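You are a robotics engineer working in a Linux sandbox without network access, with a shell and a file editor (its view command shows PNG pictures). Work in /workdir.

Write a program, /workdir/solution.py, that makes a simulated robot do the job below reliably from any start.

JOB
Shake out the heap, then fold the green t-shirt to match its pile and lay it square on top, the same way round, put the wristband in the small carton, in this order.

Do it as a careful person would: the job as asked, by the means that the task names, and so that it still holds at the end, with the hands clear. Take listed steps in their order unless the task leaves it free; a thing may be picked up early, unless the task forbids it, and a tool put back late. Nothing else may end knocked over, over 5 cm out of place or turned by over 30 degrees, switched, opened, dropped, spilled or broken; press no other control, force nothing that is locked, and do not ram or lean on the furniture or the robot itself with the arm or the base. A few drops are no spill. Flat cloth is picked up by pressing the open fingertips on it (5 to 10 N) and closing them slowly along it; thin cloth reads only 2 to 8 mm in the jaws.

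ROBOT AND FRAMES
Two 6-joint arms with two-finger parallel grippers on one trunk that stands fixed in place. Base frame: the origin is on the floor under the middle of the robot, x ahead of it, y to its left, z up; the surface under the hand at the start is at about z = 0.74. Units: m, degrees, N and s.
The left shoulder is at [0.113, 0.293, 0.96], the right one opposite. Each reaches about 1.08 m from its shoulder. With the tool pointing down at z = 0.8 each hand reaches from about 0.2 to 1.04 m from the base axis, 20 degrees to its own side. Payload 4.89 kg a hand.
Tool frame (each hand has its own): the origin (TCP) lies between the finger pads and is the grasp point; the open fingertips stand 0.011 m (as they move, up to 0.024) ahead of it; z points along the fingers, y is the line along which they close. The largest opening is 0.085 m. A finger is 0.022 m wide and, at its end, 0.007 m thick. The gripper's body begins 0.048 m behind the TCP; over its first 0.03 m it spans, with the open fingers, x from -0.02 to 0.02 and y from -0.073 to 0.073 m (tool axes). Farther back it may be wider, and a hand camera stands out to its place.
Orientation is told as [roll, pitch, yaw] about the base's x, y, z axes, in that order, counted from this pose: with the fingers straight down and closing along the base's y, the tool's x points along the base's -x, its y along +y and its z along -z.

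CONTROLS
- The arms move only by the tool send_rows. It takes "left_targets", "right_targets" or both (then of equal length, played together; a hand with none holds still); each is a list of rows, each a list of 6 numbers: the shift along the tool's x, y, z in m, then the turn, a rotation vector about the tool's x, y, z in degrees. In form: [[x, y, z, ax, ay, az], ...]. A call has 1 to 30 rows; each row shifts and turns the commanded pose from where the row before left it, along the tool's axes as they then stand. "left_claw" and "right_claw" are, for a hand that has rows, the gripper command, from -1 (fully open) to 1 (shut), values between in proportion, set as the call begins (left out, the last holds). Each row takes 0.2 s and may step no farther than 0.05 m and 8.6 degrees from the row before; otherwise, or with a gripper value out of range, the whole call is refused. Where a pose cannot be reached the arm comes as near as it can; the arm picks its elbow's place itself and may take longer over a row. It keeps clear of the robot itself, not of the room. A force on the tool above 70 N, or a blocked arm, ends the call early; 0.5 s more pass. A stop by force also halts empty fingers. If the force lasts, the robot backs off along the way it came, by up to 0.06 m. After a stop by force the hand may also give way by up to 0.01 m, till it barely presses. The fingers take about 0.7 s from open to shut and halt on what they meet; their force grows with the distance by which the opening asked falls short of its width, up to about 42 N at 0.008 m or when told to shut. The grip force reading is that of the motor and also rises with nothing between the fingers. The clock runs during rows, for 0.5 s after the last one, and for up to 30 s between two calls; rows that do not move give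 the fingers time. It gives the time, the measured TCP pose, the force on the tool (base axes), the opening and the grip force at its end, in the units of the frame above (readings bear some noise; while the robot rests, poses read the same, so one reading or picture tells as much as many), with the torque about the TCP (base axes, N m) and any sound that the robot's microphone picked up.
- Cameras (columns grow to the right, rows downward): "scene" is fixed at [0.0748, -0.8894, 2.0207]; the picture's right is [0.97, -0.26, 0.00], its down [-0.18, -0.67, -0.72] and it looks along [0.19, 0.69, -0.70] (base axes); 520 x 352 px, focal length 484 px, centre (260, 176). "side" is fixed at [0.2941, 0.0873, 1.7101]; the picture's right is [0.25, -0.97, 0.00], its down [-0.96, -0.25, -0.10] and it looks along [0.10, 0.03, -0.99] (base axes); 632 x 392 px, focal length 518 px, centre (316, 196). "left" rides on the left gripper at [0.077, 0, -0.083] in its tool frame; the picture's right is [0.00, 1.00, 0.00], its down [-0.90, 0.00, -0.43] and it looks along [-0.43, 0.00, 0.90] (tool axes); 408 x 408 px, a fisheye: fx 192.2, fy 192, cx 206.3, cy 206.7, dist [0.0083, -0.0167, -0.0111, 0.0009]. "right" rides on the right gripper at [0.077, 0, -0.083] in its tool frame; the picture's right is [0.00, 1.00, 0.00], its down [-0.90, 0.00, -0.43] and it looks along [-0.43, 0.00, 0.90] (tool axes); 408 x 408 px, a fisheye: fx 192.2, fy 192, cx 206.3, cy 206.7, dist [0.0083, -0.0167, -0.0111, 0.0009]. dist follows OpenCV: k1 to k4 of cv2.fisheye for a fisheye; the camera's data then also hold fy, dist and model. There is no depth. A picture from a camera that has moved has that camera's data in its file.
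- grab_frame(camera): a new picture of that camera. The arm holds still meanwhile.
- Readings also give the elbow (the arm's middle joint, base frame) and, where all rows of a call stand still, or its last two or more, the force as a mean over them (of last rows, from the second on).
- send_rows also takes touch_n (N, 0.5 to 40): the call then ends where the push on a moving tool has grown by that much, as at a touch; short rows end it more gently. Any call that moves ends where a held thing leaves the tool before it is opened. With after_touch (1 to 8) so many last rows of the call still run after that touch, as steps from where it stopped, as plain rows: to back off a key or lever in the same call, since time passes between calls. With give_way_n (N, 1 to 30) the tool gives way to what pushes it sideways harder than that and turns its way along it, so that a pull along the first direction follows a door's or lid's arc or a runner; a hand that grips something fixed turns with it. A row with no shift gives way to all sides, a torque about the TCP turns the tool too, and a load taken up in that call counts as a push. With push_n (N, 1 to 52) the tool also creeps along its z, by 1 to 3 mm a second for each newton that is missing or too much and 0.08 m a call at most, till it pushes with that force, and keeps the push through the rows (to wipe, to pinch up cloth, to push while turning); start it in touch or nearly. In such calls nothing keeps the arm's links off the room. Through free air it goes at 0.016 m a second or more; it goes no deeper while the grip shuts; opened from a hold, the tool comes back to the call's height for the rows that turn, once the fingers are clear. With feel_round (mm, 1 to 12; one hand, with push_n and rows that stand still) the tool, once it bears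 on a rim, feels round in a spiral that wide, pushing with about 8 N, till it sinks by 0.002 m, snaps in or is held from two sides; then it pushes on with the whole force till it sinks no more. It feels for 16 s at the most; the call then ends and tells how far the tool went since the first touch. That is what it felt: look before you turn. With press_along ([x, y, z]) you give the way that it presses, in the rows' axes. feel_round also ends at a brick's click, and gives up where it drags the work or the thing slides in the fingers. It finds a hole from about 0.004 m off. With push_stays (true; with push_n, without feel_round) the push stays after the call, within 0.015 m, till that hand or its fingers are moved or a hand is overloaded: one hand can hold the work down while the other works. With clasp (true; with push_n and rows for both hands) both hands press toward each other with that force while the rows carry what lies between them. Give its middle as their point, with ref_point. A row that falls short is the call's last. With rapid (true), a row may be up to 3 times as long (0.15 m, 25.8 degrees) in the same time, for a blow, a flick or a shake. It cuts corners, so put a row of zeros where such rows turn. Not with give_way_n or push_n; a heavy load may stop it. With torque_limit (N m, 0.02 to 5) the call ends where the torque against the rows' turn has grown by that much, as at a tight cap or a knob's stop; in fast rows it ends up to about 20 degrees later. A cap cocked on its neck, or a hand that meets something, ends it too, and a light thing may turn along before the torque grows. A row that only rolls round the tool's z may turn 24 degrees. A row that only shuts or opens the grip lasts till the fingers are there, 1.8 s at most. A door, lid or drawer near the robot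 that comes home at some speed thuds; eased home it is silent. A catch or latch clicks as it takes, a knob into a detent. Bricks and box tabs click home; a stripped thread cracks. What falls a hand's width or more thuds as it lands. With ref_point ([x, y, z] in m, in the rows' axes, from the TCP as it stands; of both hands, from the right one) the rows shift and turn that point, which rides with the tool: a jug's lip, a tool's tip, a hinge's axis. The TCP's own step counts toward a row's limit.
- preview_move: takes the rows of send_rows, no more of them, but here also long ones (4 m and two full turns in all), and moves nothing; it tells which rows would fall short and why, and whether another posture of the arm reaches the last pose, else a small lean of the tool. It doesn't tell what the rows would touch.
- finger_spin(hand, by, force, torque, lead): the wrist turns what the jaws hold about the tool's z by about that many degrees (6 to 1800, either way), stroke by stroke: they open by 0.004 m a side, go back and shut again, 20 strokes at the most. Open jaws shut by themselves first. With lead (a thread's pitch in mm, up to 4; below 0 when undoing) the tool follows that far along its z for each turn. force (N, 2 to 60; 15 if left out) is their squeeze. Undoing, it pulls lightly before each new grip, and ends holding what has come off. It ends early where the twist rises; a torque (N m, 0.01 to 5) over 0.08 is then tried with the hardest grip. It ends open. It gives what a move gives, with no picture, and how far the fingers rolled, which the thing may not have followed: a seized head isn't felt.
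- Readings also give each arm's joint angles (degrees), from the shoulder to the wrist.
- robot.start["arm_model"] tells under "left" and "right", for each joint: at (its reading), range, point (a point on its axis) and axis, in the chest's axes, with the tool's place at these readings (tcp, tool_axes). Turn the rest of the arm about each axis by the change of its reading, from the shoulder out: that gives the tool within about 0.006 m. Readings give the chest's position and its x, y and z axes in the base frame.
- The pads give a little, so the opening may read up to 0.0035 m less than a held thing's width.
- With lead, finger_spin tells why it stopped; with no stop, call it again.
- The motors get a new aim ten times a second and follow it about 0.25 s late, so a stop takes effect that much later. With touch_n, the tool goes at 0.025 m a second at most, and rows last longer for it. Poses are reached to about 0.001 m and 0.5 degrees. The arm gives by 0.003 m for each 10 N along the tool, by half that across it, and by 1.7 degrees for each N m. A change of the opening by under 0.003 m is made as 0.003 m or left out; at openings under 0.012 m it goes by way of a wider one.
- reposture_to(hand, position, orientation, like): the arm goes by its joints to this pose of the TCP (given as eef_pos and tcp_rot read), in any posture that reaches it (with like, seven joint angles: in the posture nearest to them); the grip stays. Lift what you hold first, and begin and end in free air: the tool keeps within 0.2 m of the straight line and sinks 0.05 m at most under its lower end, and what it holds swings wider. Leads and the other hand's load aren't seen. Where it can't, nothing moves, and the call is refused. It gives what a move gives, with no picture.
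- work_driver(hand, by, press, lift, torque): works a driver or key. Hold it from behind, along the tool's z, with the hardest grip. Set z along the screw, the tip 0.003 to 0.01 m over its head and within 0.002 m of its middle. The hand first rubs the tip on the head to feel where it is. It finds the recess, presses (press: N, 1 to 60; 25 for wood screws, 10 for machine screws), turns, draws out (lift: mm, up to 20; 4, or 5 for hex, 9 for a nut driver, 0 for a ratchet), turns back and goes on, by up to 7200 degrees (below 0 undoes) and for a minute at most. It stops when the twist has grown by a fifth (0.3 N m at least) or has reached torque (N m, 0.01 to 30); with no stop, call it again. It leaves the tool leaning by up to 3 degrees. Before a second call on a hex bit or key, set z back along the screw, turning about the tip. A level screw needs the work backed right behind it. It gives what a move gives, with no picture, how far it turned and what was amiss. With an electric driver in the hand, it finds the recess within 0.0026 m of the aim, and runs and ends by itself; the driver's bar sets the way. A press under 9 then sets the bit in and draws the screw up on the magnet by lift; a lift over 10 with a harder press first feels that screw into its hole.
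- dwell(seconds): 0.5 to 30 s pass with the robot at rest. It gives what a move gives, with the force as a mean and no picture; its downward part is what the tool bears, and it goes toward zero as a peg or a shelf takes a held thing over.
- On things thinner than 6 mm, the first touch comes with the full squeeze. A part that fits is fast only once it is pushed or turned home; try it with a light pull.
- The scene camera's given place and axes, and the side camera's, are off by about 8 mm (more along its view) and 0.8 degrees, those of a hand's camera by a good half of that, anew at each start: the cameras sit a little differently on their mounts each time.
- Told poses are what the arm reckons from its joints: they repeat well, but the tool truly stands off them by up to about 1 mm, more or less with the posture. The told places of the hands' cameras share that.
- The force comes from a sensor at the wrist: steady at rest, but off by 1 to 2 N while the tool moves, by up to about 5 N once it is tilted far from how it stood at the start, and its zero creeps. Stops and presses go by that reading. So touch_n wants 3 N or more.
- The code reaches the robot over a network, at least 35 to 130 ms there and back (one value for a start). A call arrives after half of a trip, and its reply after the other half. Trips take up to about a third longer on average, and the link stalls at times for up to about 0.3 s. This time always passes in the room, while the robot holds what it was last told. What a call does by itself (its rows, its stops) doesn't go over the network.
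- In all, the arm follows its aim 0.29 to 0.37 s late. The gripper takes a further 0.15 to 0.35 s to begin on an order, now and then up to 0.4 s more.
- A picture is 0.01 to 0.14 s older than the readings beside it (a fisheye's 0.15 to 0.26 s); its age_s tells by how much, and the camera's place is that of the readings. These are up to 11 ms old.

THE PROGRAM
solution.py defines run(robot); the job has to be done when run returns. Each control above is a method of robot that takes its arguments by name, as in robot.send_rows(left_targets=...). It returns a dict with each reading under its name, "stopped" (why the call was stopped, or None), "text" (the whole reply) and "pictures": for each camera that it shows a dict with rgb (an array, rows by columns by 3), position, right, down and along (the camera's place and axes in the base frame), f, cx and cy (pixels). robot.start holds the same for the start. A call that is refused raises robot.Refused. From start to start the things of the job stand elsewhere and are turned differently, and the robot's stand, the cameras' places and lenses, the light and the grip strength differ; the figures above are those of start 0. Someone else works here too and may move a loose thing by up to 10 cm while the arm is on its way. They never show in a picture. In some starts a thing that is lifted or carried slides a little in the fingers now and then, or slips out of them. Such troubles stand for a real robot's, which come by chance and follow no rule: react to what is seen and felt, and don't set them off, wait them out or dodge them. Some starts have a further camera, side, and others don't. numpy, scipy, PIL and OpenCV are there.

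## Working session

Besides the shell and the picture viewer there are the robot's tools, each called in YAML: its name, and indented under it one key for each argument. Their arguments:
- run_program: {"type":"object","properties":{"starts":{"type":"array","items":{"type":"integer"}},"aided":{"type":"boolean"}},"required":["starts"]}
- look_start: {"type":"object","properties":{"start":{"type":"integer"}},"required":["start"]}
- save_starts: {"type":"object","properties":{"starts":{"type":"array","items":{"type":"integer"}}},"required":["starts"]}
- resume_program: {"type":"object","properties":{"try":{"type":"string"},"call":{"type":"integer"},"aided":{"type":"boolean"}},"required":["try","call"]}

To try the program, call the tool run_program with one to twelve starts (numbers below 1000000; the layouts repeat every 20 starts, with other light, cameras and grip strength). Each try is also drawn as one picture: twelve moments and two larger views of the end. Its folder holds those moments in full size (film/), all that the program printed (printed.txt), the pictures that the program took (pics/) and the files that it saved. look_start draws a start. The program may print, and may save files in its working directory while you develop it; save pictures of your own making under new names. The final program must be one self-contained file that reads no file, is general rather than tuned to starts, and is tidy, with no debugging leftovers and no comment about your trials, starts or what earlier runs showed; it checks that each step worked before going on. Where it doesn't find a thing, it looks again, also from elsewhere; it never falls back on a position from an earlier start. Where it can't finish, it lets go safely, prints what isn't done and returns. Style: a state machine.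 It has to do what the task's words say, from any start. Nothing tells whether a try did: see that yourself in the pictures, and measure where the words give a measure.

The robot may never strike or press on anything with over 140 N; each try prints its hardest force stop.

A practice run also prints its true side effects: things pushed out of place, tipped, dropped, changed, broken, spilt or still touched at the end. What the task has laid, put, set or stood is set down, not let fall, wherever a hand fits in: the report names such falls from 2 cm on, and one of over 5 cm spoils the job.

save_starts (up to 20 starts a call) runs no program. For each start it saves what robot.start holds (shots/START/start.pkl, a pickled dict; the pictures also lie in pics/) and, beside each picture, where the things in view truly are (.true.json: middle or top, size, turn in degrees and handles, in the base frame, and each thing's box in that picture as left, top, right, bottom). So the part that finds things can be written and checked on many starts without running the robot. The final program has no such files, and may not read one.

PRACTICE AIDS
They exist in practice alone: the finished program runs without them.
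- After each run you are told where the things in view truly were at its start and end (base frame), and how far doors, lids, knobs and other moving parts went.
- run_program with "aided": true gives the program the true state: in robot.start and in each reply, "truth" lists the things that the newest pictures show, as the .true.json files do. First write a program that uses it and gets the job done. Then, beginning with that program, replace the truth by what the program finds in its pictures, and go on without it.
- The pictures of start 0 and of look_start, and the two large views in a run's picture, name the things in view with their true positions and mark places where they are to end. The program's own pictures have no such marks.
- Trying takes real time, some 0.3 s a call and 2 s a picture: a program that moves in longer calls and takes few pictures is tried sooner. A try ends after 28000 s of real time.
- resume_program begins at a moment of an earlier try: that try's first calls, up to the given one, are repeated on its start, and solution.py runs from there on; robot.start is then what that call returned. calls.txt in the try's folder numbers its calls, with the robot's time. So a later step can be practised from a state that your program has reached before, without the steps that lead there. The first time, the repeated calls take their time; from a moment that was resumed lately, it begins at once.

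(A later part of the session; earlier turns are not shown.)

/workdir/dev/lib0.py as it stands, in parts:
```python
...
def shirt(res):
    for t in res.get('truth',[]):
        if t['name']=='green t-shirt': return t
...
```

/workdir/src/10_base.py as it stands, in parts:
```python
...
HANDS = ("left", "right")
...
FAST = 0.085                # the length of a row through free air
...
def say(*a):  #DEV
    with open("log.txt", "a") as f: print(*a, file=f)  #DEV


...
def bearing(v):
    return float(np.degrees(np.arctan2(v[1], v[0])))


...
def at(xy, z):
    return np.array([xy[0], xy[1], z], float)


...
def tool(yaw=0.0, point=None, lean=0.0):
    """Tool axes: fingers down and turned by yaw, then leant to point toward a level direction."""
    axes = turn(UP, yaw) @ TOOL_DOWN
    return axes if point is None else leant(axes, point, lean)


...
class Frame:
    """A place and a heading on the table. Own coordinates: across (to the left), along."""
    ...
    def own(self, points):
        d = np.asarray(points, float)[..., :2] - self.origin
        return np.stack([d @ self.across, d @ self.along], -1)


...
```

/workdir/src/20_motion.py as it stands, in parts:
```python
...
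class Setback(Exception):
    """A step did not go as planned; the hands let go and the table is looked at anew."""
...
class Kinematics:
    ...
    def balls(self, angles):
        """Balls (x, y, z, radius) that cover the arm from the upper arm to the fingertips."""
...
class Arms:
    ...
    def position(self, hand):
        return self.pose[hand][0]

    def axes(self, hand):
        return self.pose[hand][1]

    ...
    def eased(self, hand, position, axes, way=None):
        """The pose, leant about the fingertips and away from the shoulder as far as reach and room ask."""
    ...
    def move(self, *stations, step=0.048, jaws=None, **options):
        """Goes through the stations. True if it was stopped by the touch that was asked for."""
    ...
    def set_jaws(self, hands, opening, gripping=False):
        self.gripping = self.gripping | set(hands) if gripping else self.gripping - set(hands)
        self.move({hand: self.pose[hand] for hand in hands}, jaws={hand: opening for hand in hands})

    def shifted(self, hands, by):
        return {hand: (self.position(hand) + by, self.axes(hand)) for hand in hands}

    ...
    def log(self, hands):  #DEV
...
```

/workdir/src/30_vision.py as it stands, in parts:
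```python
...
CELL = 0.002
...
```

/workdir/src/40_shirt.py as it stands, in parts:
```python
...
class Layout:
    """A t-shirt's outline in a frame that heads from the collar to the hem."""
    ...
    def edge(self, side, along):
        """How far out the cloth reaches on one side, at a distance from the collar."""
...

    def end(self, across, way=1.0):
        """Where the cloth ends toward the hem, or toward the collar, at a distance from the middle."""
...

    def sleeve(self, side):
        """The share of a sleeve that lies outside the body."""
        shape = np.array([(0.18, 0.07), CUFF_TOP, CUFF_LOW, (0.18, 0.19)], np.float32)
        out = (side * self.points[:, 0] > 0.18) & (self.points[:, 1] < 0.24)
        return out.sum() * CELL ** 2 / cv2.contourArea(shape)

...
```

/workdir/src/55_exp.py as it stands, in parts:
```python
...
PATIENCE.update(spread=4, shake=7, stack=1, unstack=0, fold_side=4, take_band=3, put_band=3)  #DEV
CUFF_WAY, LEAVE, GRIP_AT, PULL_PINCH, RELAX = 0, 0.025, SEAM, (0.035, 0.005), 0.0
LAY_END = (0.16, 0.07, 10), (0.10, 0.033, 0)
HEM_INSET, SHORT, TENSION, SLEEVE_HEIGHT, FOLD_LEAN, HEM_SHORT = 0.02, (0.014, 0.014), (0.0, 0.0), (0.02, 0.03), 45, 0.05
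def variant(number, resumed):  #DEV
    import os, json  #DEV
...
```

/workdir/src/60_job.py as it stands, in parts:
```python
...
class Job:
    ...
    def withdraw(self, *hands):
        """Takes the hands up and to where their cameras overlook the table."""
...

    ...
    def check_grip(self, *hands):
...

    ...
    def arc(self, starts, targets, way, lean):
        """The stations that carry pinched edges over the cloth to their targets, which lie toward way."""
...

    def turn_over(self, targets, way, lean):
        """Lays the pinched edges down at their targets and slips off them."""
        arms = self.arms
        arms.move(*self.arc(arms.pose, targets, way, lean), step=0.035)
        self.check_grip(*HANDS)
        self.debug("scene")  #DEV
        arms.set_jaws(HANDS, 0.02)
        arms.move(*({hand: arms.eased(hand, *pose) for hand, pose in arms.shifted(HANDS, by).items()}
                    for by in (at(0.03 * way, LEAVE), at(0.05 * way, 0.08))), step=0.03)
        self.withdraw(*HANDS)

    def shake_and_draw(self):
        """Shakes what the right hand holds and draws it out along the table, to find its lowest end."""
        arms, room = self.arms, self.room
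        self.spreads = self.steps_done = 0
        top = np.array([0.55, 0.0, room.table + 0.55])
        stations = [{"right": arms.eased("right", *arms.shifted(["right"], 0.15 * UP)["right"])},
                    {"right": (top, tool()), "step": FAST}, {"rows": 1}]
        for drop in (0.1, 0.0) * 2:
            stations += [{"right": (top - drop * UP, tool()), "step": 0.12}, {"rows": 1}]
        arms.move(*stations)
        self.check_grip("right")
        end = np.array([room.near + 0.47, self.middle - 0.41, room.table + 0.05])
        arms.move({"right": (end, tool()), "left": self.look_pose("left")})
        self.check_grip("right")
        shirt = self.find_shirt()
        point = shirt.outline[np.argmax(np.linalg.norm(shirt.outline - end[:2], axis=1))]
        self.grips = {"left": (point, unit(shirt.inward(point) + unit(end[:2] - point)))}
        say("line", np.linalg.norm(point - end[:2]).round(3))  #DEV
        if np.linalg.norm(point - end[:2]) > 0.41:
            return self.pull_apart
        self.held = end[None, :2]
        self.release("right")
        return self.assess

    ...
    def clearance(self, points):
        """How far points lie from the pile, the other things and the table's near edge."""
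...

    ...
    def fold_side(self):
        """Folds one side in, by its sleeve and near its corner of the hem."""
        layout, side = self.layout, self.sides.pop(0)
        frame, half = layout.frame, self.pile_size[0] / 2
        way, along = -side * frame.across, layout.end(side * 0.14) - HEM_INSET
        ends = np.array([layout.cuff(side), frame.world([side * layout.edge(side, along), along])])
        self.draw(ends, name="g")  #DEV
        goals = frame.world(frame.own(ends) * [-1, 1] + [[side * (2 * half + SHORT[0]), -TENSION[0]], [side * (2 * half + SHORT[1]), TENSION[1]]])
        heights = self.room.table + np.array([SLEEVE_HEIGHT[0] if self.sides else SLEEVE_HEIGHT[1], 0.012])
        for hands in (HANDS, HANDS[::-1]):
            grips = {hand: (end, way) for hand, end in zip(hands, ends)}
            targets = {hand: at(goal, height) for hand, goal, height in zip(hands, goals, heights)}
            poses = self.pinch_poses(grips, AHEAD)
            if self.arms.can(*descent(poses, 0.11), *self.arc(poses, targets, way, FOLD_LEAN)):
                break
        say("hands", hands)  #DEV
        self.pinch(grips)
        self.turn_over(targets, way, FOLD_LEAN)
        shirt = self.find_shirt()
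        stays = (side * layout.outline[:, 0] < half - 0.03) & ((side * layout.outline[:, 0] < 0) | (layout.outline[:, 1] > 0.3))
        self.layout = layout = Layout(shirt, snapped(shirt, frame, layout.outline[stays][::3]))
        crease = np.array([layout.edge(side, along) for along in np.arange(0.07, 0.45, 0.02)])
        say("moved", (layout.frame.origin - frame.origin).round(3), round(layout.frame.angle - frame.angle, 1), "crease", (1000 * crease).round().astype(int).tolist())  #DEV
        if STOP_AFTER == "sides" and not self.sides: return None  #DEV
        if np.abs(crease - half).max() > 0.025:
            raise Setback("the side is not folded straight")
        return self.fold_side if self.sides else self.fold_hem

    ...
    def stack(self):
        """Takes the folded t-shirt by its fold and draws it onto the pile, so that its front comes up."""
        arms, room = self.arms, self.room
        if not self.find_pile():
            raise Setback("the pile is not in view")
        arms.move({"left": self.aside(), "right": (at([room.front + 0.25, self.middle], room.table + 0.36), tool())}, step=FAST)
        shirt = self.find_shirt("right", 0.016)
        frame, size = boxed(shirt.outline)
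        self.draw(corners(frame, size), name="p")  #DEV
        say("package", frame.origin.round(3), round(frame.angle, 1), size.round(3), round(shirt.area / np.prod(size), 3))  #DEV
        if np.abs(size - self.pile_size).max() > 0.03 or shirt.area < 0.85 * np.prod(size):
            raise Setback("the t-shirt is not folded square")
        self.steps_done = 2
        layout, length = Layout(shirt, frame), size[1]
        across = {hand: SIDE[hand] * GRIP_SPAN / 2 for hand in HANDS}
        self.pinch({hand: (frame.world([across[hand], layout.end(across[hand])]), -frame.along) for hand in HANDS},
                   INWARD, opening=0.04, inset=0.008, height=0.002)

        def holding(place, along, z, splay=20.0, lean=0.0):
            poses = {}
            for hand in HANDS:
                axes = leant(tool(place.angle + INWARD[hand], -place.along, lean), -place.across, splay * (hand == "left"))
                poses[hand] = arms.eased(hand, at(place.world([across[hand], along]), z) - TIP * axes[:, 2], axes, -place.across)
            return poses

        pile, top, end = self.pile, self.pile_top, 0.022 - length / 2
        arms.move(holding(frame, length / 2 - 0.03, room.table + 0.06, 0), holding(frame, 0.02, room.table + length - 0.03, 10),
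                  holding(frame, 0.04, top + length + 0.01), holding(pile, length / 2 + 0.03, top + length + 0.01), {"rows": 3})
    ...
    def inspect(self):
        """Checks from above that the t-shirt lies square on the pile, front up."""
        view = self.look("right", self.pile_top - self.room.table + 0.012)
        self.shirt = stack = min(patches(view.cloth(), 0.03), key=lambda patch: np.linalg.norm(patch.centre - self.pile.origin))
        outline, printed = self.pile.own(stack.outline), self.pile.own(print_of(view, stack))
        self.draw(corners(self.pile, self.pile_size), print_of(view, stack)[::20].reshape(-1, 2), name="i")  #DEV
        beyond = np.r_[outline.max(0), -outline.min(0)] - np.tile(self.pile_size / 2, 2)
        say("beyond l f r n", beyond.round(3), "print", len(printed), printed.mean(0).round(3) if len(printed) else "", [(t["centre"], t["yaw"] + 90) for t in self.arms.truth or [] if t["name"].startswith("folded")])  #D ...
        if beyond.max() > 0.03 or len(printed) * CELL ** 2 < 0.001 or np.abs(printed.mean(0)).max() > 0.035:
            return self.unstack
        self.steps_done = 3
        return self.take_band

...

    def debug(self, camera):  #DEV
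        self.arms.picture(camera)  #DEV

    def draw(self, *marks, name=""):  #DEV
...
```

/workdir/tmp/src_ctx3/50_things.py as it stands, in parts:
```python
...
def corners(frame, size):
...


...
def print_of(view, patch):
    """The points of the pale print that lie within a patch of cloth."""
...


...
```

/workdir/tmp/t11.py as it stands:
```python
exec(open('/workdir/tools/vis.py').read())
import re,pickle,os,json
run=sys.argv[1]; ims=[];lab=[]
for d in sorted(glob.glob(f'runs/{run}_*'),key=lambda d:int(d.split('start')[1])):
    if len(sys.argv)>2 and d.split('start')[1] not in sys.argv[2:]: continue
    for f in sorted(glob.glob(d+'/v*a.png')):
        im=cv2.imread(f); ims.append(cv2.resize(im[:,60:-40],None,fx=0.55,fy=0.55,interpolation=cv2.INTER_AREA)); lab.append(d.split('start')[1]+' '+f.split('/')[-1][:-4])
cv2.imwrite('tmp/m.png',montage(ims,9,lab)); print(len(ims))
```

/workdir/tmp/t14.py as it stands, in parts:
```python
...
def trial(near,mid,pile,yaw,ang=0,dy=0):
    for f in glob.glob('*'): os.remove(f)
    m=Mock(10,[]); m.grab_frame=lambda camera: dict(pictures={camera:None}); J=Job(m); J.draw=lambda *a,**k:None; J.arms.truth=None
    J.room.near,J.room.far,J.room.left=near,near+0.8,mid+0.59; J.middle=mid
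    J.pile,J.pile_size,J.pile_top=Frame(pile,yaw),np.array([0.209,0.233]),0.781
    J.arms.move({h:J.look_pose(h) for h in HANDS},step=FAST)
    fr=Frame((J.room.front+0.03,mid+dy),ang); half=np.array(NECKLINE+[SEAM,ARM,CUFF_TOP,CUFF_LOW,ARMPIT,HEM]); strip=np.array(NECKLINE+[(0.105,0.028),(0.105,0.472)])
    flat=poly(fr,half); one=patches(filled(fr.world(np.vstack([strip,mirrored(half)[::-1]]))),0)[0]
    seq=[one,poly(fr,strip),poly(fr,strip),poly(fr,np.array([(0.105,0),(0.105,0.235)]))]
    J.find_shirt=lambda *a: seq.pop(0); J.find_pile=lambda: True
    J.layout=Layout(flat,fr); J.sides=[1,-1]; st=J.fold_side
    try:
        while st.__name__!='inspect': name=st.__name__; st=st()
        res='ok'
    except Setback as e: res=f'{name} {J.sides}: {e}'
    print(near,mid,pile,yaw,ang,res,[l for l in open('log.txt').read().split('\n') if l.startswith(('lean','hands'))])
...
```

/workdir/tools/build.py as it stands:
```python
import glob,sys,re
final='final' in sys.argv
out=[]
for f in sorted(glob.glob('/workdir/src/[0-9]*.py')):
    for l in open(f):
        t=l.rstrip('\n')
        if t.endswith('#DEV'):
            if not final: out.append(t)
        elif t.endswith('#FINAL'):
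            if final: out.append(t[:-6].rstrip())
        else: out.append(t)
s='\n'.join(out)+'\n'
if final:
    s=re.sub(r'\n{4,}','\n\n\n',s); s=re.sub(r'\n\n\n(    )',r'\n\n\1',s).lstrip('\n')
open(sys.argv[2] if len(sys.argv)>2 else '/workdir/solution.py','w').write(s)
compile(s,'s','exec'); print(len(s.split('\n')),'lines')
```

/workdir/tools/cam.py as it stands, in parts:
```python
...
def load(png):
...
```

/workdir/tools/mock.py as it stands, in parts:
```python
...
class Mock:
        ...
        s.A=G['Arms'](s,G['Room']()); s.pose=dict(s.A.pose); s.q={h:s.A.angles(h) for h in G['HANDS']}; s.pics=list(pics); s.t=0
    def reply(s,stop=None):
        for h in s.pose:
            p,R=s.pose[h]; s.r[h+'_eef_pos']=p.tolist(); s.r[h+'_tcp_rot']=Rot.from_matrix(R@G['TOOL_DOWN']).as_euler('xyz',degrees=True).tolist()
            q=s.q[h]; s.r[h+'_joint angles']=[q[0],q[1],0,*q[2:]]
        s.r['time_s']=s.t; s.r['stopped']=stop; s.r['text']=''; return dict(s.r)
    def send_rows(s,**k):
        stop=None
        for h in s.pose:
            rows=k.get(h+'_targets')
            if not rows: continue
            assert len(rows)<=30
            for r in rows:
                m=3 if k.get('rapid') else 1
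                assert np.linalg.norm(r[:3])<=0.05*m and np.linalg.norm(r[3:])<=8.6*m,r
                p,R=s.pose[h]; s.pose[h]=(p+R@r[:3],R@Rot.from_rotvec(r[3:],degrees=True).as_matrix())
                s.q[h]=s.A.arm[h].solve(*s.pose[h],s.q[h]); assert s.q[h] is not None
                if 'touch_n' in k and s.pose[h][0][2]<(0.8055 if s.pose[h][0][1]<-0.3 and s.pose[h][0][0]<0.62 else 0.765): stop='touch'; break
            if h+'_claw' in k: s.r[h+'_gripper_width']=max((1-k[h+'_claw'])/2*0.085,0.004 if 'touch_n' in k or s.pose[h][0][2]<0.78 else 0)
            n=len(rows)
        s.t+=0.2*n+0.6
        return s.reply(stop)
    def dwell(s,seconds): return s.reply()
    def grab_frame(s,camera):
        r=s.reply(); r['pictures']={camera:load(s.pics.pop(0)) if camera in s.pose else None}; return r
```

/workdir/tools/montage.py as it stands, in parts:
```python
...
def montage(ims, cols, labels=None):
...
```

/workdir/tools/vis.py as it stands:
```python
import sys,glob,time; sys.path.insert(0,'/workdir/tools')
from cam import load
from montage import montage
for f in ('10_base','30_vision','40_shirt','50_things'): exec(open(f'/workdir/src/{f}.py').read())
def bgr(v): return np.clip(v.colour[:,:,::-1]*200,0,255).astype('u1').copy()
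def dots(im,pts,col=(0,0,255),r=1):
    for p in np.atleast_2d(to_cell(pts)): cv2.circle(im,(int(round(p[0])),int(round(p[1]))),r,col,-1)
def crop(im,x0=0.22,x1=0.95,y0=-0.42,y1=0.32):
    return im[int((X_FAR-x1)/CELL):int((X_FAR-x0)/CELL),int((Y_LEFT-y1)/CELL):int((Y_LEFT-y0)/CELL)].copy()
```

```bash
cd /workdir; cat > tools/folds.py <<'E'
# side-fold experiments: python tools/folds.py RUN...
import sys,glob,cv2,re,os
sys.path.insert(0,'/workdir/tools')
from montage import montage
ims=[];lab=[]
for run in sys.argv[1:]:
  for d in sorted(glob.glob(f'/workdir/runs/{run}*')):
    print(d.split('/')[-1]); os.system(f"grep -e variant -e moved -e SETBACK -e 'flat?' {d}/log.txt | cut -c1-200")
    fs=sorted(glob.glob(d+'/v*.png')); g=[f for f in fs if f.endswith('g.png')]
    if len(g)<2: continue
    n=int(os.path.basename(g[1])[1:4])
    after=[f for f in fs if int(os.path.basename(f)[1:4])>n and re.match(r'v\d+\.png',os.path.basename(f))][:1]
    for f in [g[0],g[1]]+after:
        im=cv2.imread(f)[100:390,115:405]; ims.append(cv2.resize(im,(330,330),interpolation=cv2.INTER_CUBIC)); lab.append(d.split('/')[-1]+' '+f.split('/')[-1][:-4])
    if not after: ims.append(0*ims[-1]); lab.append('')
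cv2.imwrite('/workdir/tmp/m.png',montage(ims,6,lab))
E
python tools/folds.py 014 015 016 017
```

```text
variant {'STOP_AFTER': 'sides'}
flat? 1 [0.341 0.34  0.346] -0.001 [0.78 1.32]
moved [0.003 0.005] 0.5 crease [97, 98, 100, 101, 101, 102, 104, 105, 105, 104, 104, 103, 102, 100, 99, 97, 96, 92, 90]
moved [ 0.004 -0.005] 0.2 crease [104, 105, 107, 108, 108, 107, 108, 107, 105, 106, 107, 109, 110, 110, 109, 110, 110, 109, 107]
variant {'STOP_AFTER': 'sides'}
flat? 4 [0.337 0.336 0.331] 0.005 [1.15 1.14]
SETBACK an arm fell short
flat? 2 [0.312 0.328 0.339] -0.005 [0.02 0.2 ]
flat? 7 [0.313 0.33  0.338] -0.005 [0.21 0.38]
flat? 1 [0.332 0.332 0.332] -0.002 [1.07 0.7 ]
moved [0.002 0.001] 0.4 crease [105, 108, 109, 111, 110, 112, 114, 113, 115, 115, 114, 114, 111, 111, 108, 107, 104, 103, 103]
moved [ 0.004 -0.011] 0.6 crease [86, 88, 88, 88, 89, 89, 88, 89, 89, 91, 93, 93, 94, 93, 93, 93, 92, 91, 89]
variant {'STOP_AFTER': 'sides', 'HEM_INSET': 0.07, 'TENSION': [0.01, 0.01]}
flat? 1 [0.341 0.34  0.346] -0.001 [0.79 1.32]
moved [0.003 0.005] 0.4 crease [102, 101, 99, 98, 96, 95, 95, 94, 93, 91, 89, 90, 89, 89, 88, 88, 85, 83, 82]
moved [ 0.003 -0.006] 0.5 crease [107, 106, 104, 105, 106, 106, 105, 105, 105, 106, 106, 105, 106, 106, 107, 108, 108, 107, 108]
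variant {'STOP_AFTER': 'sides', 'HEM_INSET': 0.07, 'TENSION': [0.01, 0.01]}
flat? 4 [0.337 0.336 0.331] 0.005 [1.15 1.14]
moved [0.002 0.001] 1.1 crease [103, 101, 99, 96, 94, 93, 93, 92, 93, 94, 94, 94, 95, 96, 96, 96, 97, 101, 102]
moved [ 0.007 -0.003] 0.4 crease [96, 97, 97, 99, 99, 99, 99, 100, 98, 98, 97, 96, 97, 96, 95, 94, 92, 90, 90]
014_start7
015_start3
016_start7
017_start3
```

View /workdir/tmp/m.png

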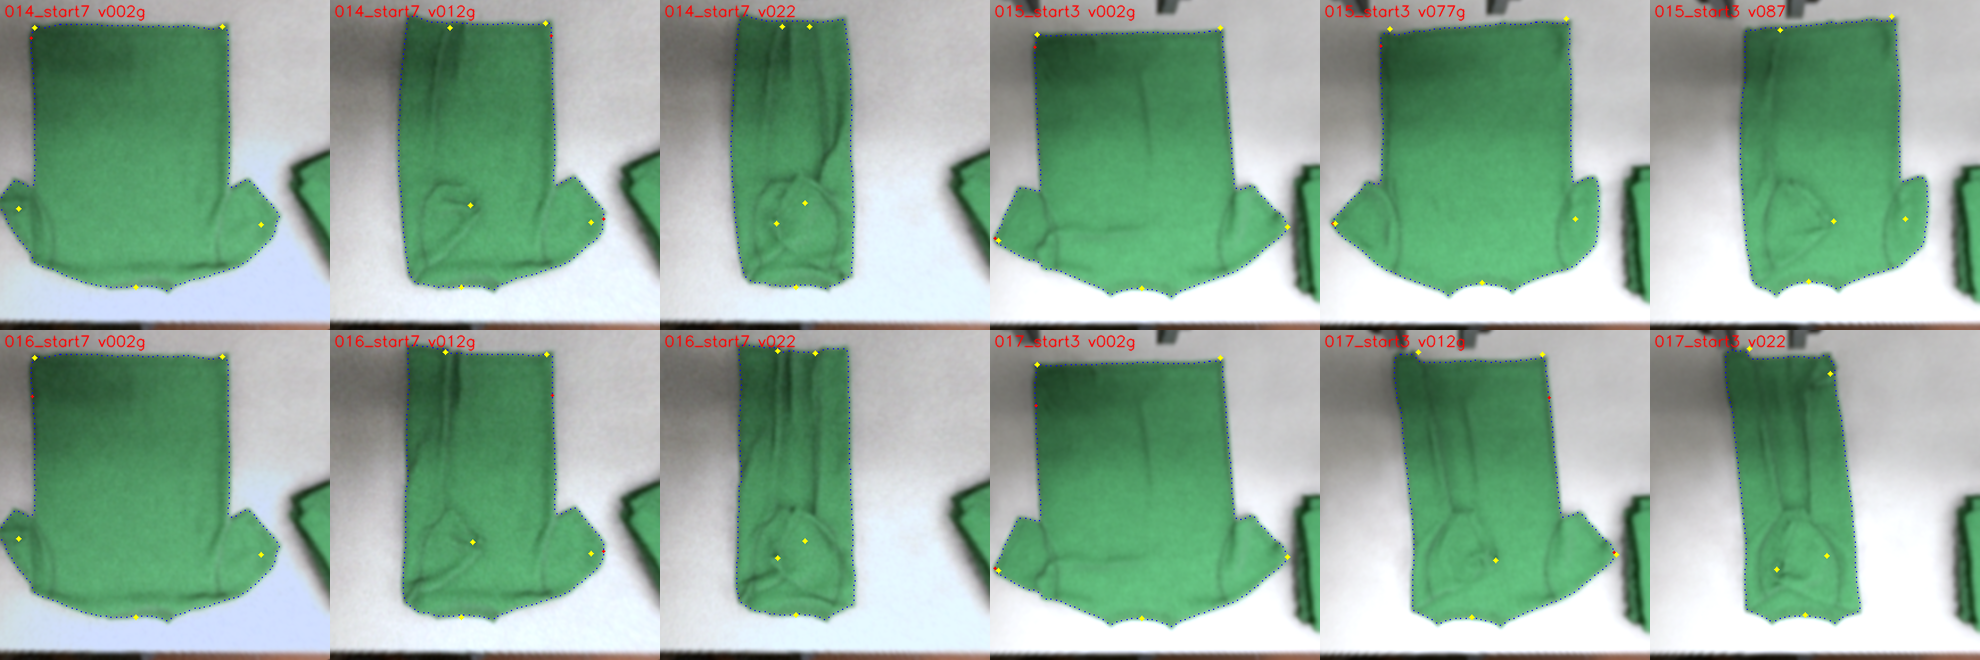

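```bash
cd /workdir && grep -v truth runs/015_start3/log.txt | cut -c1-220 | head -75; grep -v truth runs/017_start3/log.txt | cut -c1-220 | grep '#'
```

```text
variant {'STOP_AFTER': 'sides'}
resumed from /workdir/runs/013_start3/ck_000.pkl
== assess t 71.0 calls 0
pile [ 0.393 -0.434] 0.0 [0.204 0.235] [([0.392, -0.433, 0.771], 0.0), ([0.401, -0.43, 0.75], -3.0)]
assess area 0.166 costs [0.23 0.43 0.29] 1.41 [ 0.277 -0.054] -2 face_up False
flat? 4 [0.337 0.336 0.331] 0.005 [1.15 1.14]
== fold_side t 71.0 calls 2
hands ('left', 'right')
    #3 t74.6 r12 l [0.383, 0.195, 0.765] [-1, 0, 3] w35.4 F[0, -1, 10] r [0.717, 0.126, 0.764] [0, 0, 4] w35.4 F[-1, 0, 9] 
    #4 t76.1 r27 l [0.384, 0.194, 0.766] [0, 0, 3] w2.0 F[1, -1, 4] r [0.718, 0.126, 0.766] [0, 0, 4] w2.4 F[0, -2, 14] 
    #5 t79.9 r59 l [0.402, -0.11, 0.776] [44, 0, 4] w2.0 F[3, -1, 3] r [0.725, 0.002, 0.766] [45, 0, 4] w2.4 F[0, 0, 2] 
    #8 t82.2 r79 l [0.402, -0.11, 0.776] [44, 0, 4] w20.1 F[2, -1, 3] r [0.725, 0.001, 0.767] [45, 0, 4] w20.4 F[0, -1, 3] 
    #9 t83.8 r87 l [0.406, -0.159, 0.857] [44, 0, 4] w20.1 F[2, -1, 2] r [0.728, -0.048, 0.846] [45, 0, 4] w20.4 F[0, 0, 1] 
    #10 t85.0 r88 l [0.406, -0.159, 0.913] [45, 0, 4] w20.1 F[2, -1, 2] r [0.729, -0.048, 0.938] [45, 0, 4] w20.4 F[0, -1, 1] 
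time_s: 85.0
left_eef_pos: [0.4055, -0.1587, 0.9127]
left_tcp_rot: [44.6, 0.2, 3.6]
left_contact_force: [2.4, -1.0, 2.4]
left_wrist_torque: [-0.21, 0.3, 0.2]
left_gripper_width: 0.0201
left_gripper_force: 0.0
left_joint angles: [55.2, 56.0, 0.0, 41.0, 56.8, 111.2, 66.5]
left_elbow: [0.2549, 0.1269, 1.1979]
left hand out of reach, approached as far as the arm can: row 2 (row 2: the arm would meet the other arm; short by 0.027 m and 0.0 degrees)
right_eef_pos: [0.7286, -0.0475, 0.9379]
right_tcp_rot: [44.7, 0.1, 3.5]
right_contact_force: [0.3, -0.7, 0.9]
right_wrist_torque: [-0.01, 0.09, 0.02]
right_gripper_width: 0.0204
right_gripper_force: 0.1
right_joint angles: [5.7, 36.9, 0.0, 82.7, 121.7, 45.4, 3.2]
right_elbow: [0.313, -0.388, 1.2999]
left joints allow a turn about the tool's z of: [240.0, -100.0]
right joints allow a turn about the tool's z of: [170.0, -170.0]
chest position: [-0.0, 0.0001, 0.9601]
chest axes: [[1.0, 0.0, -0.0001], [0.0, 1.0, 0.0], [0.0001, 0.0, 1.0]]
SETBACK an arm fell short
    #11 t86.1 r89 l [0.406, -0.158, 0.927] [45, 0, 4] w20.1 F[2, -1, 2] r [0.729, -0.048, 0.939] [45, 0, 4] w20.4 F[0, 0, 0] 
time_s: 86.1
left_eef_pos: [0.4056, -0.1585, 0.9272]
left_tcp_rot: [44.6, 0.2, 3.6]
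left_contact_force: [2.2, -1.0, 1.9]
left_wrist_torque: [-0.16, 0.27, 0.17]
left_gripper_width: 0.0201
left_gripper_force: 0.0
left_joint angles: [55.2, 55.7, 0.0, 39.5, 55.0, 111.2, 66.5]
left_elbow: [0.255, 0.1278, 1.1988]
left hand out of reach, approached as far as the arm can: row 2 (row 2: the arm would meet the other arm; short by 0.012 m and 0.0 degrees)
right_eef_pos: [0.7288, -0.0479, 0.9387]
right_tcp_rot: [44.7, 0.2, 3.5]
right_contact_force: [0.3, -0.5, 0.4]
right_wrist_torque: [-0.01, 0.1, 0.02]
right_gripper_width: 0.0204
right_gripper_force: 0.1
right_joint angles: [5.7, 36.9, 0.0, 82.5, 121.4, 45.3, 3.0]
right_elbow: [0.313, -0.388, 1.2999]
left joints allow a turn about the tool's z of: [240.0, -100.0]
right joints allow a turn about the tool's z of: [170.0, -170.0]
chest position: [-0.0, 0.0001, 0.9601]
chest axes: [[1.0, 0.0, 0.0], [0.0, 1.0, 0.0], [0.0, 0.0, 1.0]]
    #12 t87.2 r91 l [0.406, -0.158, 0.927] [45, 0, 4] w20.1 F[2, -1, 2] 
time_s: 87.2
left_eef_pos: [0.4056, -0.1585, 0.9271]
left_tcp_rot: [44.6, 0.2, 3.6]
left_contact_force: [2.0, -1.2, 2.0]
left_wrist_torque: [-0.14, 0.25, 0.16]
left_gripper_width: 0.0201
left_gripper_force: 0.1
left_joint angles: [55.2, 55.7, 0.0, 39.4, 54.9, 111.2, 66.6]
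left_elbow: [0.255, 0.1278, 1.1988]
left hand out of reach, approached as far as the arm can: row 2 (row 2: the arm would meet the other arm; short by 0.012 m and 0.0 degrees)
right_eef_pos: [0.7288, -0.0479, 0.9387]
right_tcp_rot: [44.7, 0.2, 3.5]
right_contact_force: [0.6, -0.6, 0.4]
right_wrist_torque: [0.02, 0.12, 0.05]
    #3 t74.6 r11 l [0.383, 0.194, 0.764] [-1, 0, 4] w35.4 F[-2, -1, 11] r [0.667, 0.124, 0.764] [-1, 0, 3] w35.7 F[0, 0, 10] 
    #4 t76.1 r25 l [0.383, 0.195, 0.767] [0, 0, 4] w2.0 F[0, -1, 3] r [0.668, 0.124, 0.766] [0, 0, 3] w2.4 F[-1, -2, 14] 
    #5 t79.8 r58 l [0.392, -0.111, 0.776] [44, 0, 4] w2.4 F[2, -1, 3] r [0.685, -0.002, 0.765] [44, 0, 3] w2.0 F[0, 0, 2] 
    #8 t82.2 r69 l [0.392, -0.111, 0.776] [44, 0, 4] w20.4 F[2, -1, 3] r [0.685, -0.002, 0.766] [45, 0, 4] w20.4 F[0, 0, 4] 
    #9 t83.7 r74 l [0.395, -0.16, 0.856] [44, 0, 4] w20.4 F[2, -1, 2] r [0.688, -0.052, 0.845] [45, 0, 3] w20.1 F[0, 0, 1] 
    #10 t86.0 r75 l [0.56, -0.01, 1.149] [0, 0, 0] w20.4 F[0, 0, -2] r [0.56, -0.47, 1.15] [0, 0, 0] w20.1 F[0, 0, 0] 
    #13 t90.2 r82 l [0.409, -0.302, 0.767] [-1, 0, 4] w36.0 F[1, 3, 6] r [0.681, -0.188, 0.765] [0, 0, 5] w35.7 F[-1, 0, 10] 
    #14 t92.2 r102 l [0.409, -0.302, 0.766] [0, 0, 4] w2.4 F[0, 1, 6] r [0.682, -0.188, 0.766] [0, 0, 5] w3.1 F[1, 2, 13] 
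    #15 t96.0 r137 l [0.375, 0.004, 0.786] [-45, 0, 5] w2.4 F[-2, 1, 0] r [0.68, -0.061, 0.765] [-45, 0, 4] w2.7 F[-1, 0, 0] 
    #18 t98.3 r152 l [0.375, 0.004, 0.786] [-46, 0, 5] w20.4 F[-2, 1, -1] r [0.68, -0.061, 0.766] [-45, 0, 5] w20.4 F[0, 1, 3] 
    #19 t99.9 r158 l [0.37, 0.055, 0.864] [-46, 0, 5] w20.4 F[-2, 2, 0] r [0.676, -0.011, 0.845] [-45, 0, 5] w20.1 F[-1, 1, -2] 
    #20 t103.4 r160 l [0.561, -0.011, 1.148] [0, 0, 0] w20.4 F[0, 0, -1] r [0.56, -0.471, 1.149] [0, 0, 0] w20.1 F[0, 0, 0] 
```

```bash
cd /workdir && python tmp/t11.py 015
```

```text
6
```

View /workdir/tmp/m.png

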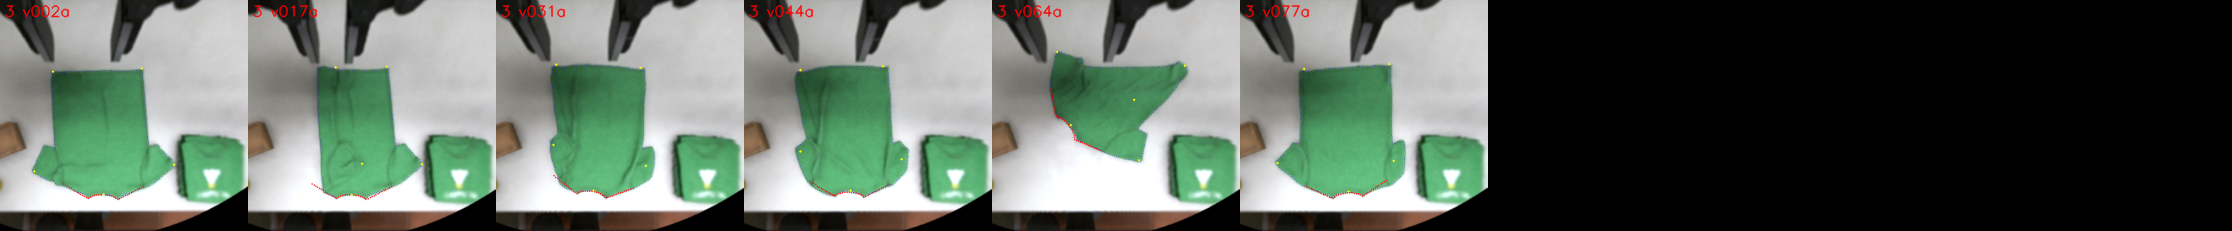

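```bash
cd /workdir && cat > tmp/t20.py <<'E'
import sys; sys.path.insert(0,'/workdir/tools')
from mock import *
m=Mock(3,[]); A=m.A
a=A.arm['left'].balls(np.array([55.2,55.7,39.5,55,111.2,66.5])); b=A.arm['right'].balls(np.array([5.7,36.9,82.5,121.4,45.3,3.0]))
D=np.linalg.norm(a[:,None,:3]-b[None,:,:3],axis=2)-a[:,None,3]-b[None,:,3]
i,j=np.unravel_index(D.argmin(),D.shape); print(D.min(),i//8,i%8,j//8,j%8,a[i],b[j])
E
python tmp/t20.py; grep -v truth runs/015_start3/log.txt | grep -e '#1[2-6] ' -e SETB | cut -c1-200; grep -l "meet the other" runs/*/log.txt
```

```text
0.02795648652587371 5 0 2 3 [ 0.41777745 -0.34198289  1.11364176  0.043     ] [ 0.45883624 -0.37302126  1.21754894  0.045     ]
SETBACK an arm fell short
    #12 t87.2 r91 l [0.406, -0.158, 0.927] [45, 0, 4] w20.1 F[2, -1, 2] 
    #13 t89.6 r93 r [0.56, -0.471, 1.149] [0, 0, 0] w20.4 F[0, 0, 0] 
    #14 t91.5 r95 l [0.56, -0.011, 1.15] [0, 0, 0] w20.1 F[0, -1, 0] 
runs/004_start6/log.txt
runs/004_start7/log.txt
runs/004_start9/log.txt
runs/015_start3/log.txt
```

```bash
cd /workdir && python - <<'E'
import json
d=json.load(open('shots/3/pics/000_scene.true.json')) if __import__('os').path.exists('shots/3/pics/000_scene.true.json') else None
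print(json.dumps(d)[:2500])
E
ls shots/3 shots/3/pics
```

```text
{"time_s": 0.0, "things": [{"name": "green t-shirt", "centre": [0.475, -0.042, 0.777], "corners": [[0.368, -0.044, 0.743], [0.495, -0.141, 0.754], [0.572, -0.041, 0.806], [0.453, 0.083, 0.75]], "top_z": 0.859, "own_corners": [[0.487, -0.11, 0.742], [0.457, -0.065, 0.742], [0.465, 0.069, 0.741], [0.538, -0.056, 0.745]], "lies_open": 0.16, "neck": [0.482, -0.008, 0.797], "box": [249, 274, 378, 352]}, {"name": "wristband", "centre": [0.331, 0.339, 0.765], "size": [0.055, 0.052, 0.05], "yaw": -94.0, "tilt": 0, "foot_top_z": [0.74, 0.79], "box": [285, 162, 310, 192]}, {"name": "band carton", "top": [0.493, 0.296, 0.744], "size": [0.114, 0.094], "yaw": -70.0}, {"name": "small carton", "centre": [0.493, 0.296, 0.765], "size": [0.12, 0.1, 0.05], "yaw": -70.0, "tilt": 0, "foot_top_z": [0.74, 0.79], "box": [336, 179, 395, 233]}]}
shots/3:
pics
start.pkl

shots/3/pics:
000_left.json
000_left.png
000_left.true.json
000_right.json
000_right.png
000_right.true.json
000_scene.json
000_scene.png
000_scene.true.json
000_side.json
000_side.png
000_side.true.json
```

```bash
cd /workdir && cat > tools/ed.py <<'E'
class Ed:
    def __init__(s,p): s.p='/workdir/src/'+p; s.s=open(s.p).read()
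    def rep(s,a,b):
        assert s.s.count(a)==1,(a,s.s.count(a)); s.s=s.s.replace(a,b); s.save()
    def between(s,a,b,new):
        assert s.s.count(a)==1,(a,s.s.count(a))
        i=s.s.index(a); j=s.s.index(b,i); s.s=s.s[:i]+new+s.s[j:]; s.save()
    def save(s): open(s.p,'w').write(s.s)
E
python - <<'E'
import sys; sys.path.insert(0,'/workdir/tools')
from ed import Ed
J=Ed('60_job.py')
J.between('''    def turn_over(self''','''    def shake_and_draw(''','''    def turn_over(self, targets, way, lean):
        """Lays the pinched edges down at their targets and slips off them."""
        arms = self.arms
        upright = {hand: tool(bearing(arms.axes(hand)[:, 1]) - 90) for hand in HANDS}
        arms.move(*self.arc(arms.pose, targets, way, lean), step=0.035)
        self.check_grip(*HANDS)
        arms.set_jaws(HANDS, 0.02)
        arms.move(*({hand: arms.eased(hand, *pose) for hand, pose in arms.shifted(HANDS, by).items()}
                    for by in (at(0.03 * way, 0.025), at(0.035 * way, 0.05))), step=0.03)
        arms.move({hand: arms.eased(hand, arms.position(hand) + at(-0.04 * way, 0.05), upright[hand]) for hand in HANDS}, step=FAST)
        self.withdraw(*HANDS)

''')
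J.rep('''        self.draw(ends, name="g")  #DEV
''','''        ends[0] += way * np.clip(0.035 - self.clearance(ends[:1])[0], 0.0, 0.04)
        self.draw(ends, name="g")  #DEV
''')
J.rep('''        if np.abs(size - self.pile_size).max() > 0.03 or shirt.area < 0.85 * np.prod(size):
            raise Setback("the t-shirt is not folded square")
        self.steps_done = 2
        layout, length = Layout(shirt, frame), size[1]
''','''        layout, length = Layout(shirt, frame), size[1]
        usual, farthest = layout.reaches()
        say("sticks", (farthest - usual).round(3))  #DEV
        if np.abs(size - self.pile_size).max() > 0.026 or shirt.area < 0.85 * np.prod(size):
            raise Setback("the t-shirt is not folded square")
        self.steps_done = 2
''')
J.between('''        outline, printed = self.pile.own(stack.outline)''','''        self.steps_done = 3''','''        usual, farthest = Layout(stack, self.pile).reaches()
        printed = self.pile.own(print_of(view, stack))
        self.draw(corners(self.pile, self.pile_size), print_of(view, stack)[::20].reshape(-1, 2), name="i")  #DEV
        beyond = farthest - np.tile(self.pile_size / 2, 2)
        say("beyond l f r n", beyond.round(3), "sticks", (farthest - usual).round(3), "print", len(printed), printed.mean(0).round(3) if len(printed) else "")  #DEV
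        self.judge()  #DEV
        if beyond.max() > 0.03 or len(printed) * CELL ** 2 < 0.001 or np.abs(printed.mean(0) - [0, -0.025]).max() > 0.035:
            return self.unstack
''')
J.rep('''    def debug(self, camera):  #DEV''','''    def judge(self):  #DEV
        T = {t["name"]: t for t in (self.arms.truth or [])[::-1]}  #DEV
        if "green t-shirt" in T and "folded green t-shirt" in T:  #DEV
            p, t = T["folded green t-shirt"], T["green t-shirt"]; f = Frame(p["centre"], p["yaw"] + 90); mm = lambda x: (1000 * f.own(x)).round().astype(int).tolist()  #DEV
            say("TRUE pile", p["centre"], p["yaw"] + 90, "centre", mm(t["centre"]), "corners", mm(t["corners"]), "neck", mm(t["neck"]), "z", t["centre"][2], t["top_z"], t["neck"][2], "own", mm(t["own_corners"]))  #DEV

    def debug(self, camera):  #DEV''')
S=Ed('40_shirt.py')
S.rep('''    def sleeve(self, side):''','''    def reaches(self):
        """How far a folded t-shirt's four edges lie from the origin, for the most part and at the farthest."""
        along = np.linspace(-0.08, 0.08, 17)
        usual = [np.median([way * self.end(a, way) if axis else self.edge(way, a) for a in along])
                 for way in (1, -1) for axis in (0, 1)]
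        return np.array(usual), np.r_[self.outline.max(0), -self.outline.min(0)]

    def sleeve(self, side):''')
E
sed -i 's/^CUFF_WAY, LEAVE, GRIP_AT, PULL_PINCH, RELAX = 0, 0.025, SEAM/CUFF_WAY, GRIP_AT, PULL_PINCH, RELAX = 0, SEAM/; s/= 0.02, (0.014, 0.014), (0.0, 0.0), (0.02, 0.03), 45/= 0.045, (0.018, 0.026), (0.008, 0.008), (0.02, 0.03), 45/' src/55_exp.py
python - <<'E'
import json
json.dump({str(k):{"RELAX":0.015} for k in (1,5,6,11,15,18)},open('/workdir/tmp/variants.json','w'))
E
python tools/build.py; cat >> tmp/t14.py <<'E'
E
sed -i 's/^    m=Mock(10,\[\]);/    global GAP; GAP=[]\n    m=Mock(10,[]); m.gaps=GAP;/; s/^    print(near,mid/    print([round(min(g for g,t in GAP[a:b]),3) for a,b in ((0,len(GAP)),)],min(GAP)[1],near,mid/' tmp/t14.py
python - <<'E'
p='/workdir/tools/mock.py'; s=open(p).read()
s=s.replace("""        stop=None
        for h in s.pose:""","""        stop=None; track={h:[s.q[h]] for h in s.pose}
        for h in s.pose:""").replace("assert s.q[h] is not None\n","assert s.q[h] is not None; track[h].append(s.q[h])\n")
s=s.replace("        s.t+=0.2*n+0.6\n","""        s.t+=0.2*n+0.6
        if hasattr(s,'gaps'):
            for i in range(n+1):
                a,b=[s.A.arm[h].balls(track[h][min(i,len(track[h])-1)]) for h in s.pose]
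                s.gaps.append(((np.linalg.norm(a[:,None,:3]-b[None,:,:3],axis=2)-a[:,None,3]-b[None,:,3]).min(),(round(s.t),i,s.pose['left'][0].round(2).tolist())))
""")
open(p,'w').write(s)
E
sed -i 's/J.pile,J.pile_size,J.pile_top=/J.things=np.array([[0.5,mid+0.28]]); J.pile,J.pile_size,J.pile_top=/' tmp/t14.py; python tmp/t14.py | cut -c1-220
```

```text
1194 lines
[np.float64(0.03)] (18, 6, [0.4, -0.3, 0.76]) 0.23 -0.045 (0.41, -0.46) 7 0 ok ["hands ('left', 'right')", "hands ('left', 'right')", 'lean 5']
[np.float64(0.03)] (57, 2, [0.37, -0.36, 0.95]) 0.18 -0.04 (0.365, -0.44) -5 0 ok ["hands ('left', 'right')", "hands ('left', 'right')", 'lean 10']
[np.float64(0.022)] (57, 2, [0.35, -0.36, 0.95]) 0.18 -0.04 (0.365, -0.44) 10 0 ok ["hands ('left', 'right')", "hands ('left', 'right')", 'lean 15']
[np.float64(0.039)] (17, 6, [0.4, -0.26, 0.76]) 0.23 -0.01 (0.44, -0.42) 26 0 ok ["hands ('left', 'right')", "hands ('left', 'right')", 'lean 5']
[np.float64(0.031)] (18, 6, [0.4, -0.29, 0.76]) 0.23 -0.04 (0.445, -0.455) -8 0 ok ["hands ('left', 'right')", "hands ('left', 'right')", 'lean 5']
[np.float64(0.02)] (18, 6, [0.45, -0.29, 0.76]) 0.285 -0.04 (0.475, -0.46) 0 0 ok ["hands ('left', 'right')", "hands ('left', 'right')", 'lean 5']
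[np.float64(0.048)] (18, 6, [0.45, -0.2, 0.76]) 0.285 0.055 (0.475, -0.35) 0 0 ok ["hands ('left', 'right')", "hands ('left', 'right')", 'lean 5']
[np.float64(0.029)] (11, 3, [0.45, -0.01, 0.83]) 0.285 0.055 (0.475, -0.35) 0 5 ok ["hands ('left', 'right')", "hands ('left', 'right')", 'lean 5']
[np.float64(0.034)] (17, 6, [0.43, -0.3, 0.76]) 0.285 -0.04 (0.475, -0.46) 0 -5 ok ["hands ('left', 'right')", "hands ('left', 'right')", 'lean 5']
```

```bash
cd /workdir && python - <<'E'
import sys; sys.path.insert(0,'/workdir/tools')
from ed import Ed
J=Ed('60_job.py')
J.rep('''        for hands in (HANDS, HANDS[::-1]):
            grips''','''        for hands, margin in ((HANDS[::side], 0.03), (HANDS[::-side], 0.03), (HANDS[::side], 0.0)):
            grips''')
J.rep('''*self.arc(poses, targets, way, FOLD_LEAN)):''','''*self.arc(poses, targets, way, FOLD_LEAN), margin=margin):''')
E
python tools/build.py; python tmp/t14.py | cut -c1-220; grep '#' tmp/mock/log.txt | cut -c1-170 | head -24
```

```text
1194 lines
[np.float64(0.049)] (57, 2, [0.4, -0.38, 0.95]) 0.23 -0.045 (0.41, -0.46) 7 0 ok ["hands ('left', 'right')", "hands ('right', 'left')", 'lean 5']
[np.float64(0.03)] (57, 2, [0.37, -0.36, 0.95]) 0.18 -0.04 (0.365, -0.44) -5 0 ok ["hands ('left', 'right')", "hands ('right', 'left')", 'lean 10']
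[np.float64(0.022)] (57, 2, [0.35, -0.36, 0.95]) 0.18 -0.04 (0.365, -0.44) 10 0 ok ["hands ('left', 'right')", "hands ('right', 'left')", 'lean 15']
[np.float64(0.044)] (53, 14, [0.32, -0.38, 0.82]) 0.23 -0.01 (0.44, -0.42) 26 0 ok ["hands ('left', 'right')", "hands ('right', 'left')", 'lean 5']
[np.float64(0.05)] (11, 3, [0.39, -0.12, 0.83]) 0.23 -0.04 (0.445, -0.455) -8 0 ok ["hands ('left', 'right')", "hands ('right', 'left')", 'lean 5']
[np.float64(0.044)] (12, 1, [0.44, -0.08, 0.88]) 0.285 -0.04 (0.475, -0.46) 0 0 ok ["hands ('left', 'right')", "hands ('right', 'left')", 'lean 5']
[np.float64(0.035)] (25, 1, [0.75, -0.0, 0.87]) 0.285 0.055 (0.475, -0.35) 0 0 ok ["hands ('left', 'right')", "hands ('right', 'left')", 'lean 5']
[np.float64(0.029)] (11, 3, [0.45, -0.01, 0.83]) 0.285 0.055 (0.475, -0.35) 0 5 ok ["hands ('left', 'right')", "hands ('right', 'left')", 'lean 5']
[np.float64(0.021)] (23, 3, [0.74, -0.09, 0.82]) 0.285 -0.04 (0.475, -0.46) 0 -5 ok ["hands ('left', 'right')", "hands ('right', 'left')", 'lean 5']
    #1 t1.8 r0 l [0.605, 0.01, 1.15] [0, 0, 0] w85.1 F[0, 0, 0] r [0.605, -0.45, 1.15] [0, 0, 0] w85.1 F[0, 0, 0]  
    #2 t5.0 r0 l [0.47, 0.197, 0.763] [0, 0, -5] w35.0 F[0, 0, 0] r [0.755, 0.085, 0.763] [0, 0, -5] w35.0 F[0, 0, 0]  
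    #3 t5.8 r0 l [0.47, 0.197, 0.763] [0, 0, -5] w4.0 F[0, 0, 0] r [0.755, 0.085, 0.763] [0, 0, -5] w4.0 F[0, 0, 0]  
    #4 t9.2 r0 l [0.437, -0.094, 0.776] [45, 0, -5] w4.0 F[0, 0, 0] r [0.753, -0.028, 0.768] [45, 0, -5] w4.0 F[0, 0, 0]  
    #5 t10.0 r0 l [0.437, -0.094, 0.776] [45, 0, -5] w20.0 F[0, 0, 0] r [0.753, -0.028, 0.768] [45, 0, -5] w20.0 F[0, 0, 0]  
    #6 t11.2 r0 l [0.434, -0.129, 0.826] [45, 0, -5] w20.0 F[0, 0, 0] r [0.75, -0.063, 0.818] [45, 0, -5] w20.0 F[0, 0, 0]  
    #7 t12.4 r0 l [0.437, -0.089, 0.876] [0, 0, -5] w20.0 F[0, 0, 0] r [0.754, -0.023, 0.868] [0, 0, -5] w20.0 F[0, 0, 0]  
    #8 t14.6 r0 l [0.605, 0.01, 1.15] [0, 0, 0] w20.0 F[0, 0, 0] r [0.605, -0.45, 1.15] [0, 0, 0] w20.0 F[0, 0, 0]  
    #9 t17.2 r0 l [0.723, -0.237, 0.763] [-6, -8, -5] w35.0 F[0, 0, 0] r [0.426, -0.302, 0.763] [0, 0, -5] w35.0 F[0, 0, 0]  
    #10 t18.0 r0 l [0.723, -0.237, 0.763] [-6, -8, -5] w4.0 F[0, 0, 0] r [0.426, -0.302, 0.763] [0, 0, -5] w4.0 F[0, 0, 0]  
    #11 t21.4 r0 l [0.74, -0.129, 0.766] [-52, -5, 1] w4.0 F[0, 0, 0] r [0.443, -0.008, 0.786] [-45, 0, -5] w4.0 F[0, 0, 0]  
    #12 t22.2 r0 l [0.74, -0.129, 0.766] [-52, -5, 1] w20.0 F[0, 0, 0] r [0.443, -0.008, 0.786] [-45, 0, -5] w20.0 F[0, 0, 0]  
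    #13 t23.4 r0 l [0.743, -0.094, 0.816] [-52, -5, 1] w20.0 F[0, 0, 0] r [0.446, 0.027, 0.836] [-45, 0, -5] w20.0 F[0, 0, 0]  
    #14 t24.8 r0 l [0.74, -0.134, 0.866] [0, 0, -5] w20.0 F[0, 0, 0] r [0.443, -0.013, 0.886] [0, 0, -5] w20.0 F[0, 0, 0]  
    #15 t27.2 r0 l [0.605, 0.01, 1.15] [0, 0, 0] w20.0 F[0, 0, 0] r [0.605, -0.45, 1.15] [0, 0, 0] w20.0 F[0, 0, 0]  
    #16 t30.0 r1 l [0.782, -0.005, 0.764] [0, 0, -95] w45.0 F[0, 0, 0] r [0.768, -0.155, 0.764] [0, 0, 85] w45.0 F[0, 0, 0]  
    #17 t30.8 r1 l [0.782, -0.005, 0.764] [0, 0, -95] w4.0 F[0, 0, 0] r [0.768, -0.155, 0.764] [0, 0, 85] w4.0 F[0, 0, 0]  
    #18 t35.0 r1 l [0.362, 0.031, 0.783] [25, 0, -95] w4.0 F[0, 0, 0] r [0.349, -0.119, 0.783] [-25, 0, 85] w4.0 F[0, 0, 0]  
    #19 t35.8 r1 l [0.362, 0.031, 0.783] [25, 0, -95] w20.0 F[0, 0, 0] r [0.349, -0.119, 0.783] [-25, 0, 85] w20.0 F[0, 0, 0]  
    #20 t37.0 r1 l [0.327, 0.034, 0.833] [25, 0, -95] w20.0 F[0, 0, 0] r [0.314, -0.116, 0.833] [-25, 0, 85] w20.0 F[0, 0, 0]  
    #21 t38.0 r1 l [0.367, 0.03, 0.883] [0, 0, -95] w20.0 F[0, 0, 0] r [0.354, -0.119, 0.883] [0, 0, 85] w20.0 F[0, 0, 0]  
    #22 t40.2 r1 l [0.605, 0.01, 1.15] [0, 0, 0] w20.0 F[0, 0, 0] r [0.605, -0.45, 1.15] [0, 0, 0] w20.0 F[0, 0, 0]  
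    #23 t41.8 r1 l [0.565, 0.29, 1.1] [0, 0, 0] w20.0 F[0, 0, 0] r [0.535, -0.04, 1.1] [0, 0, 0] w20.0 F[0, 0, 0]  
    #24 t44.6 r1 l [0.548, 0.014, 0.765] [0, 0, -95] w40.0 F[0, 0, 0] r [0.534, -0.135, 0.765] [0, 0, 85] w40.0 F[0, 0, 0]  
```

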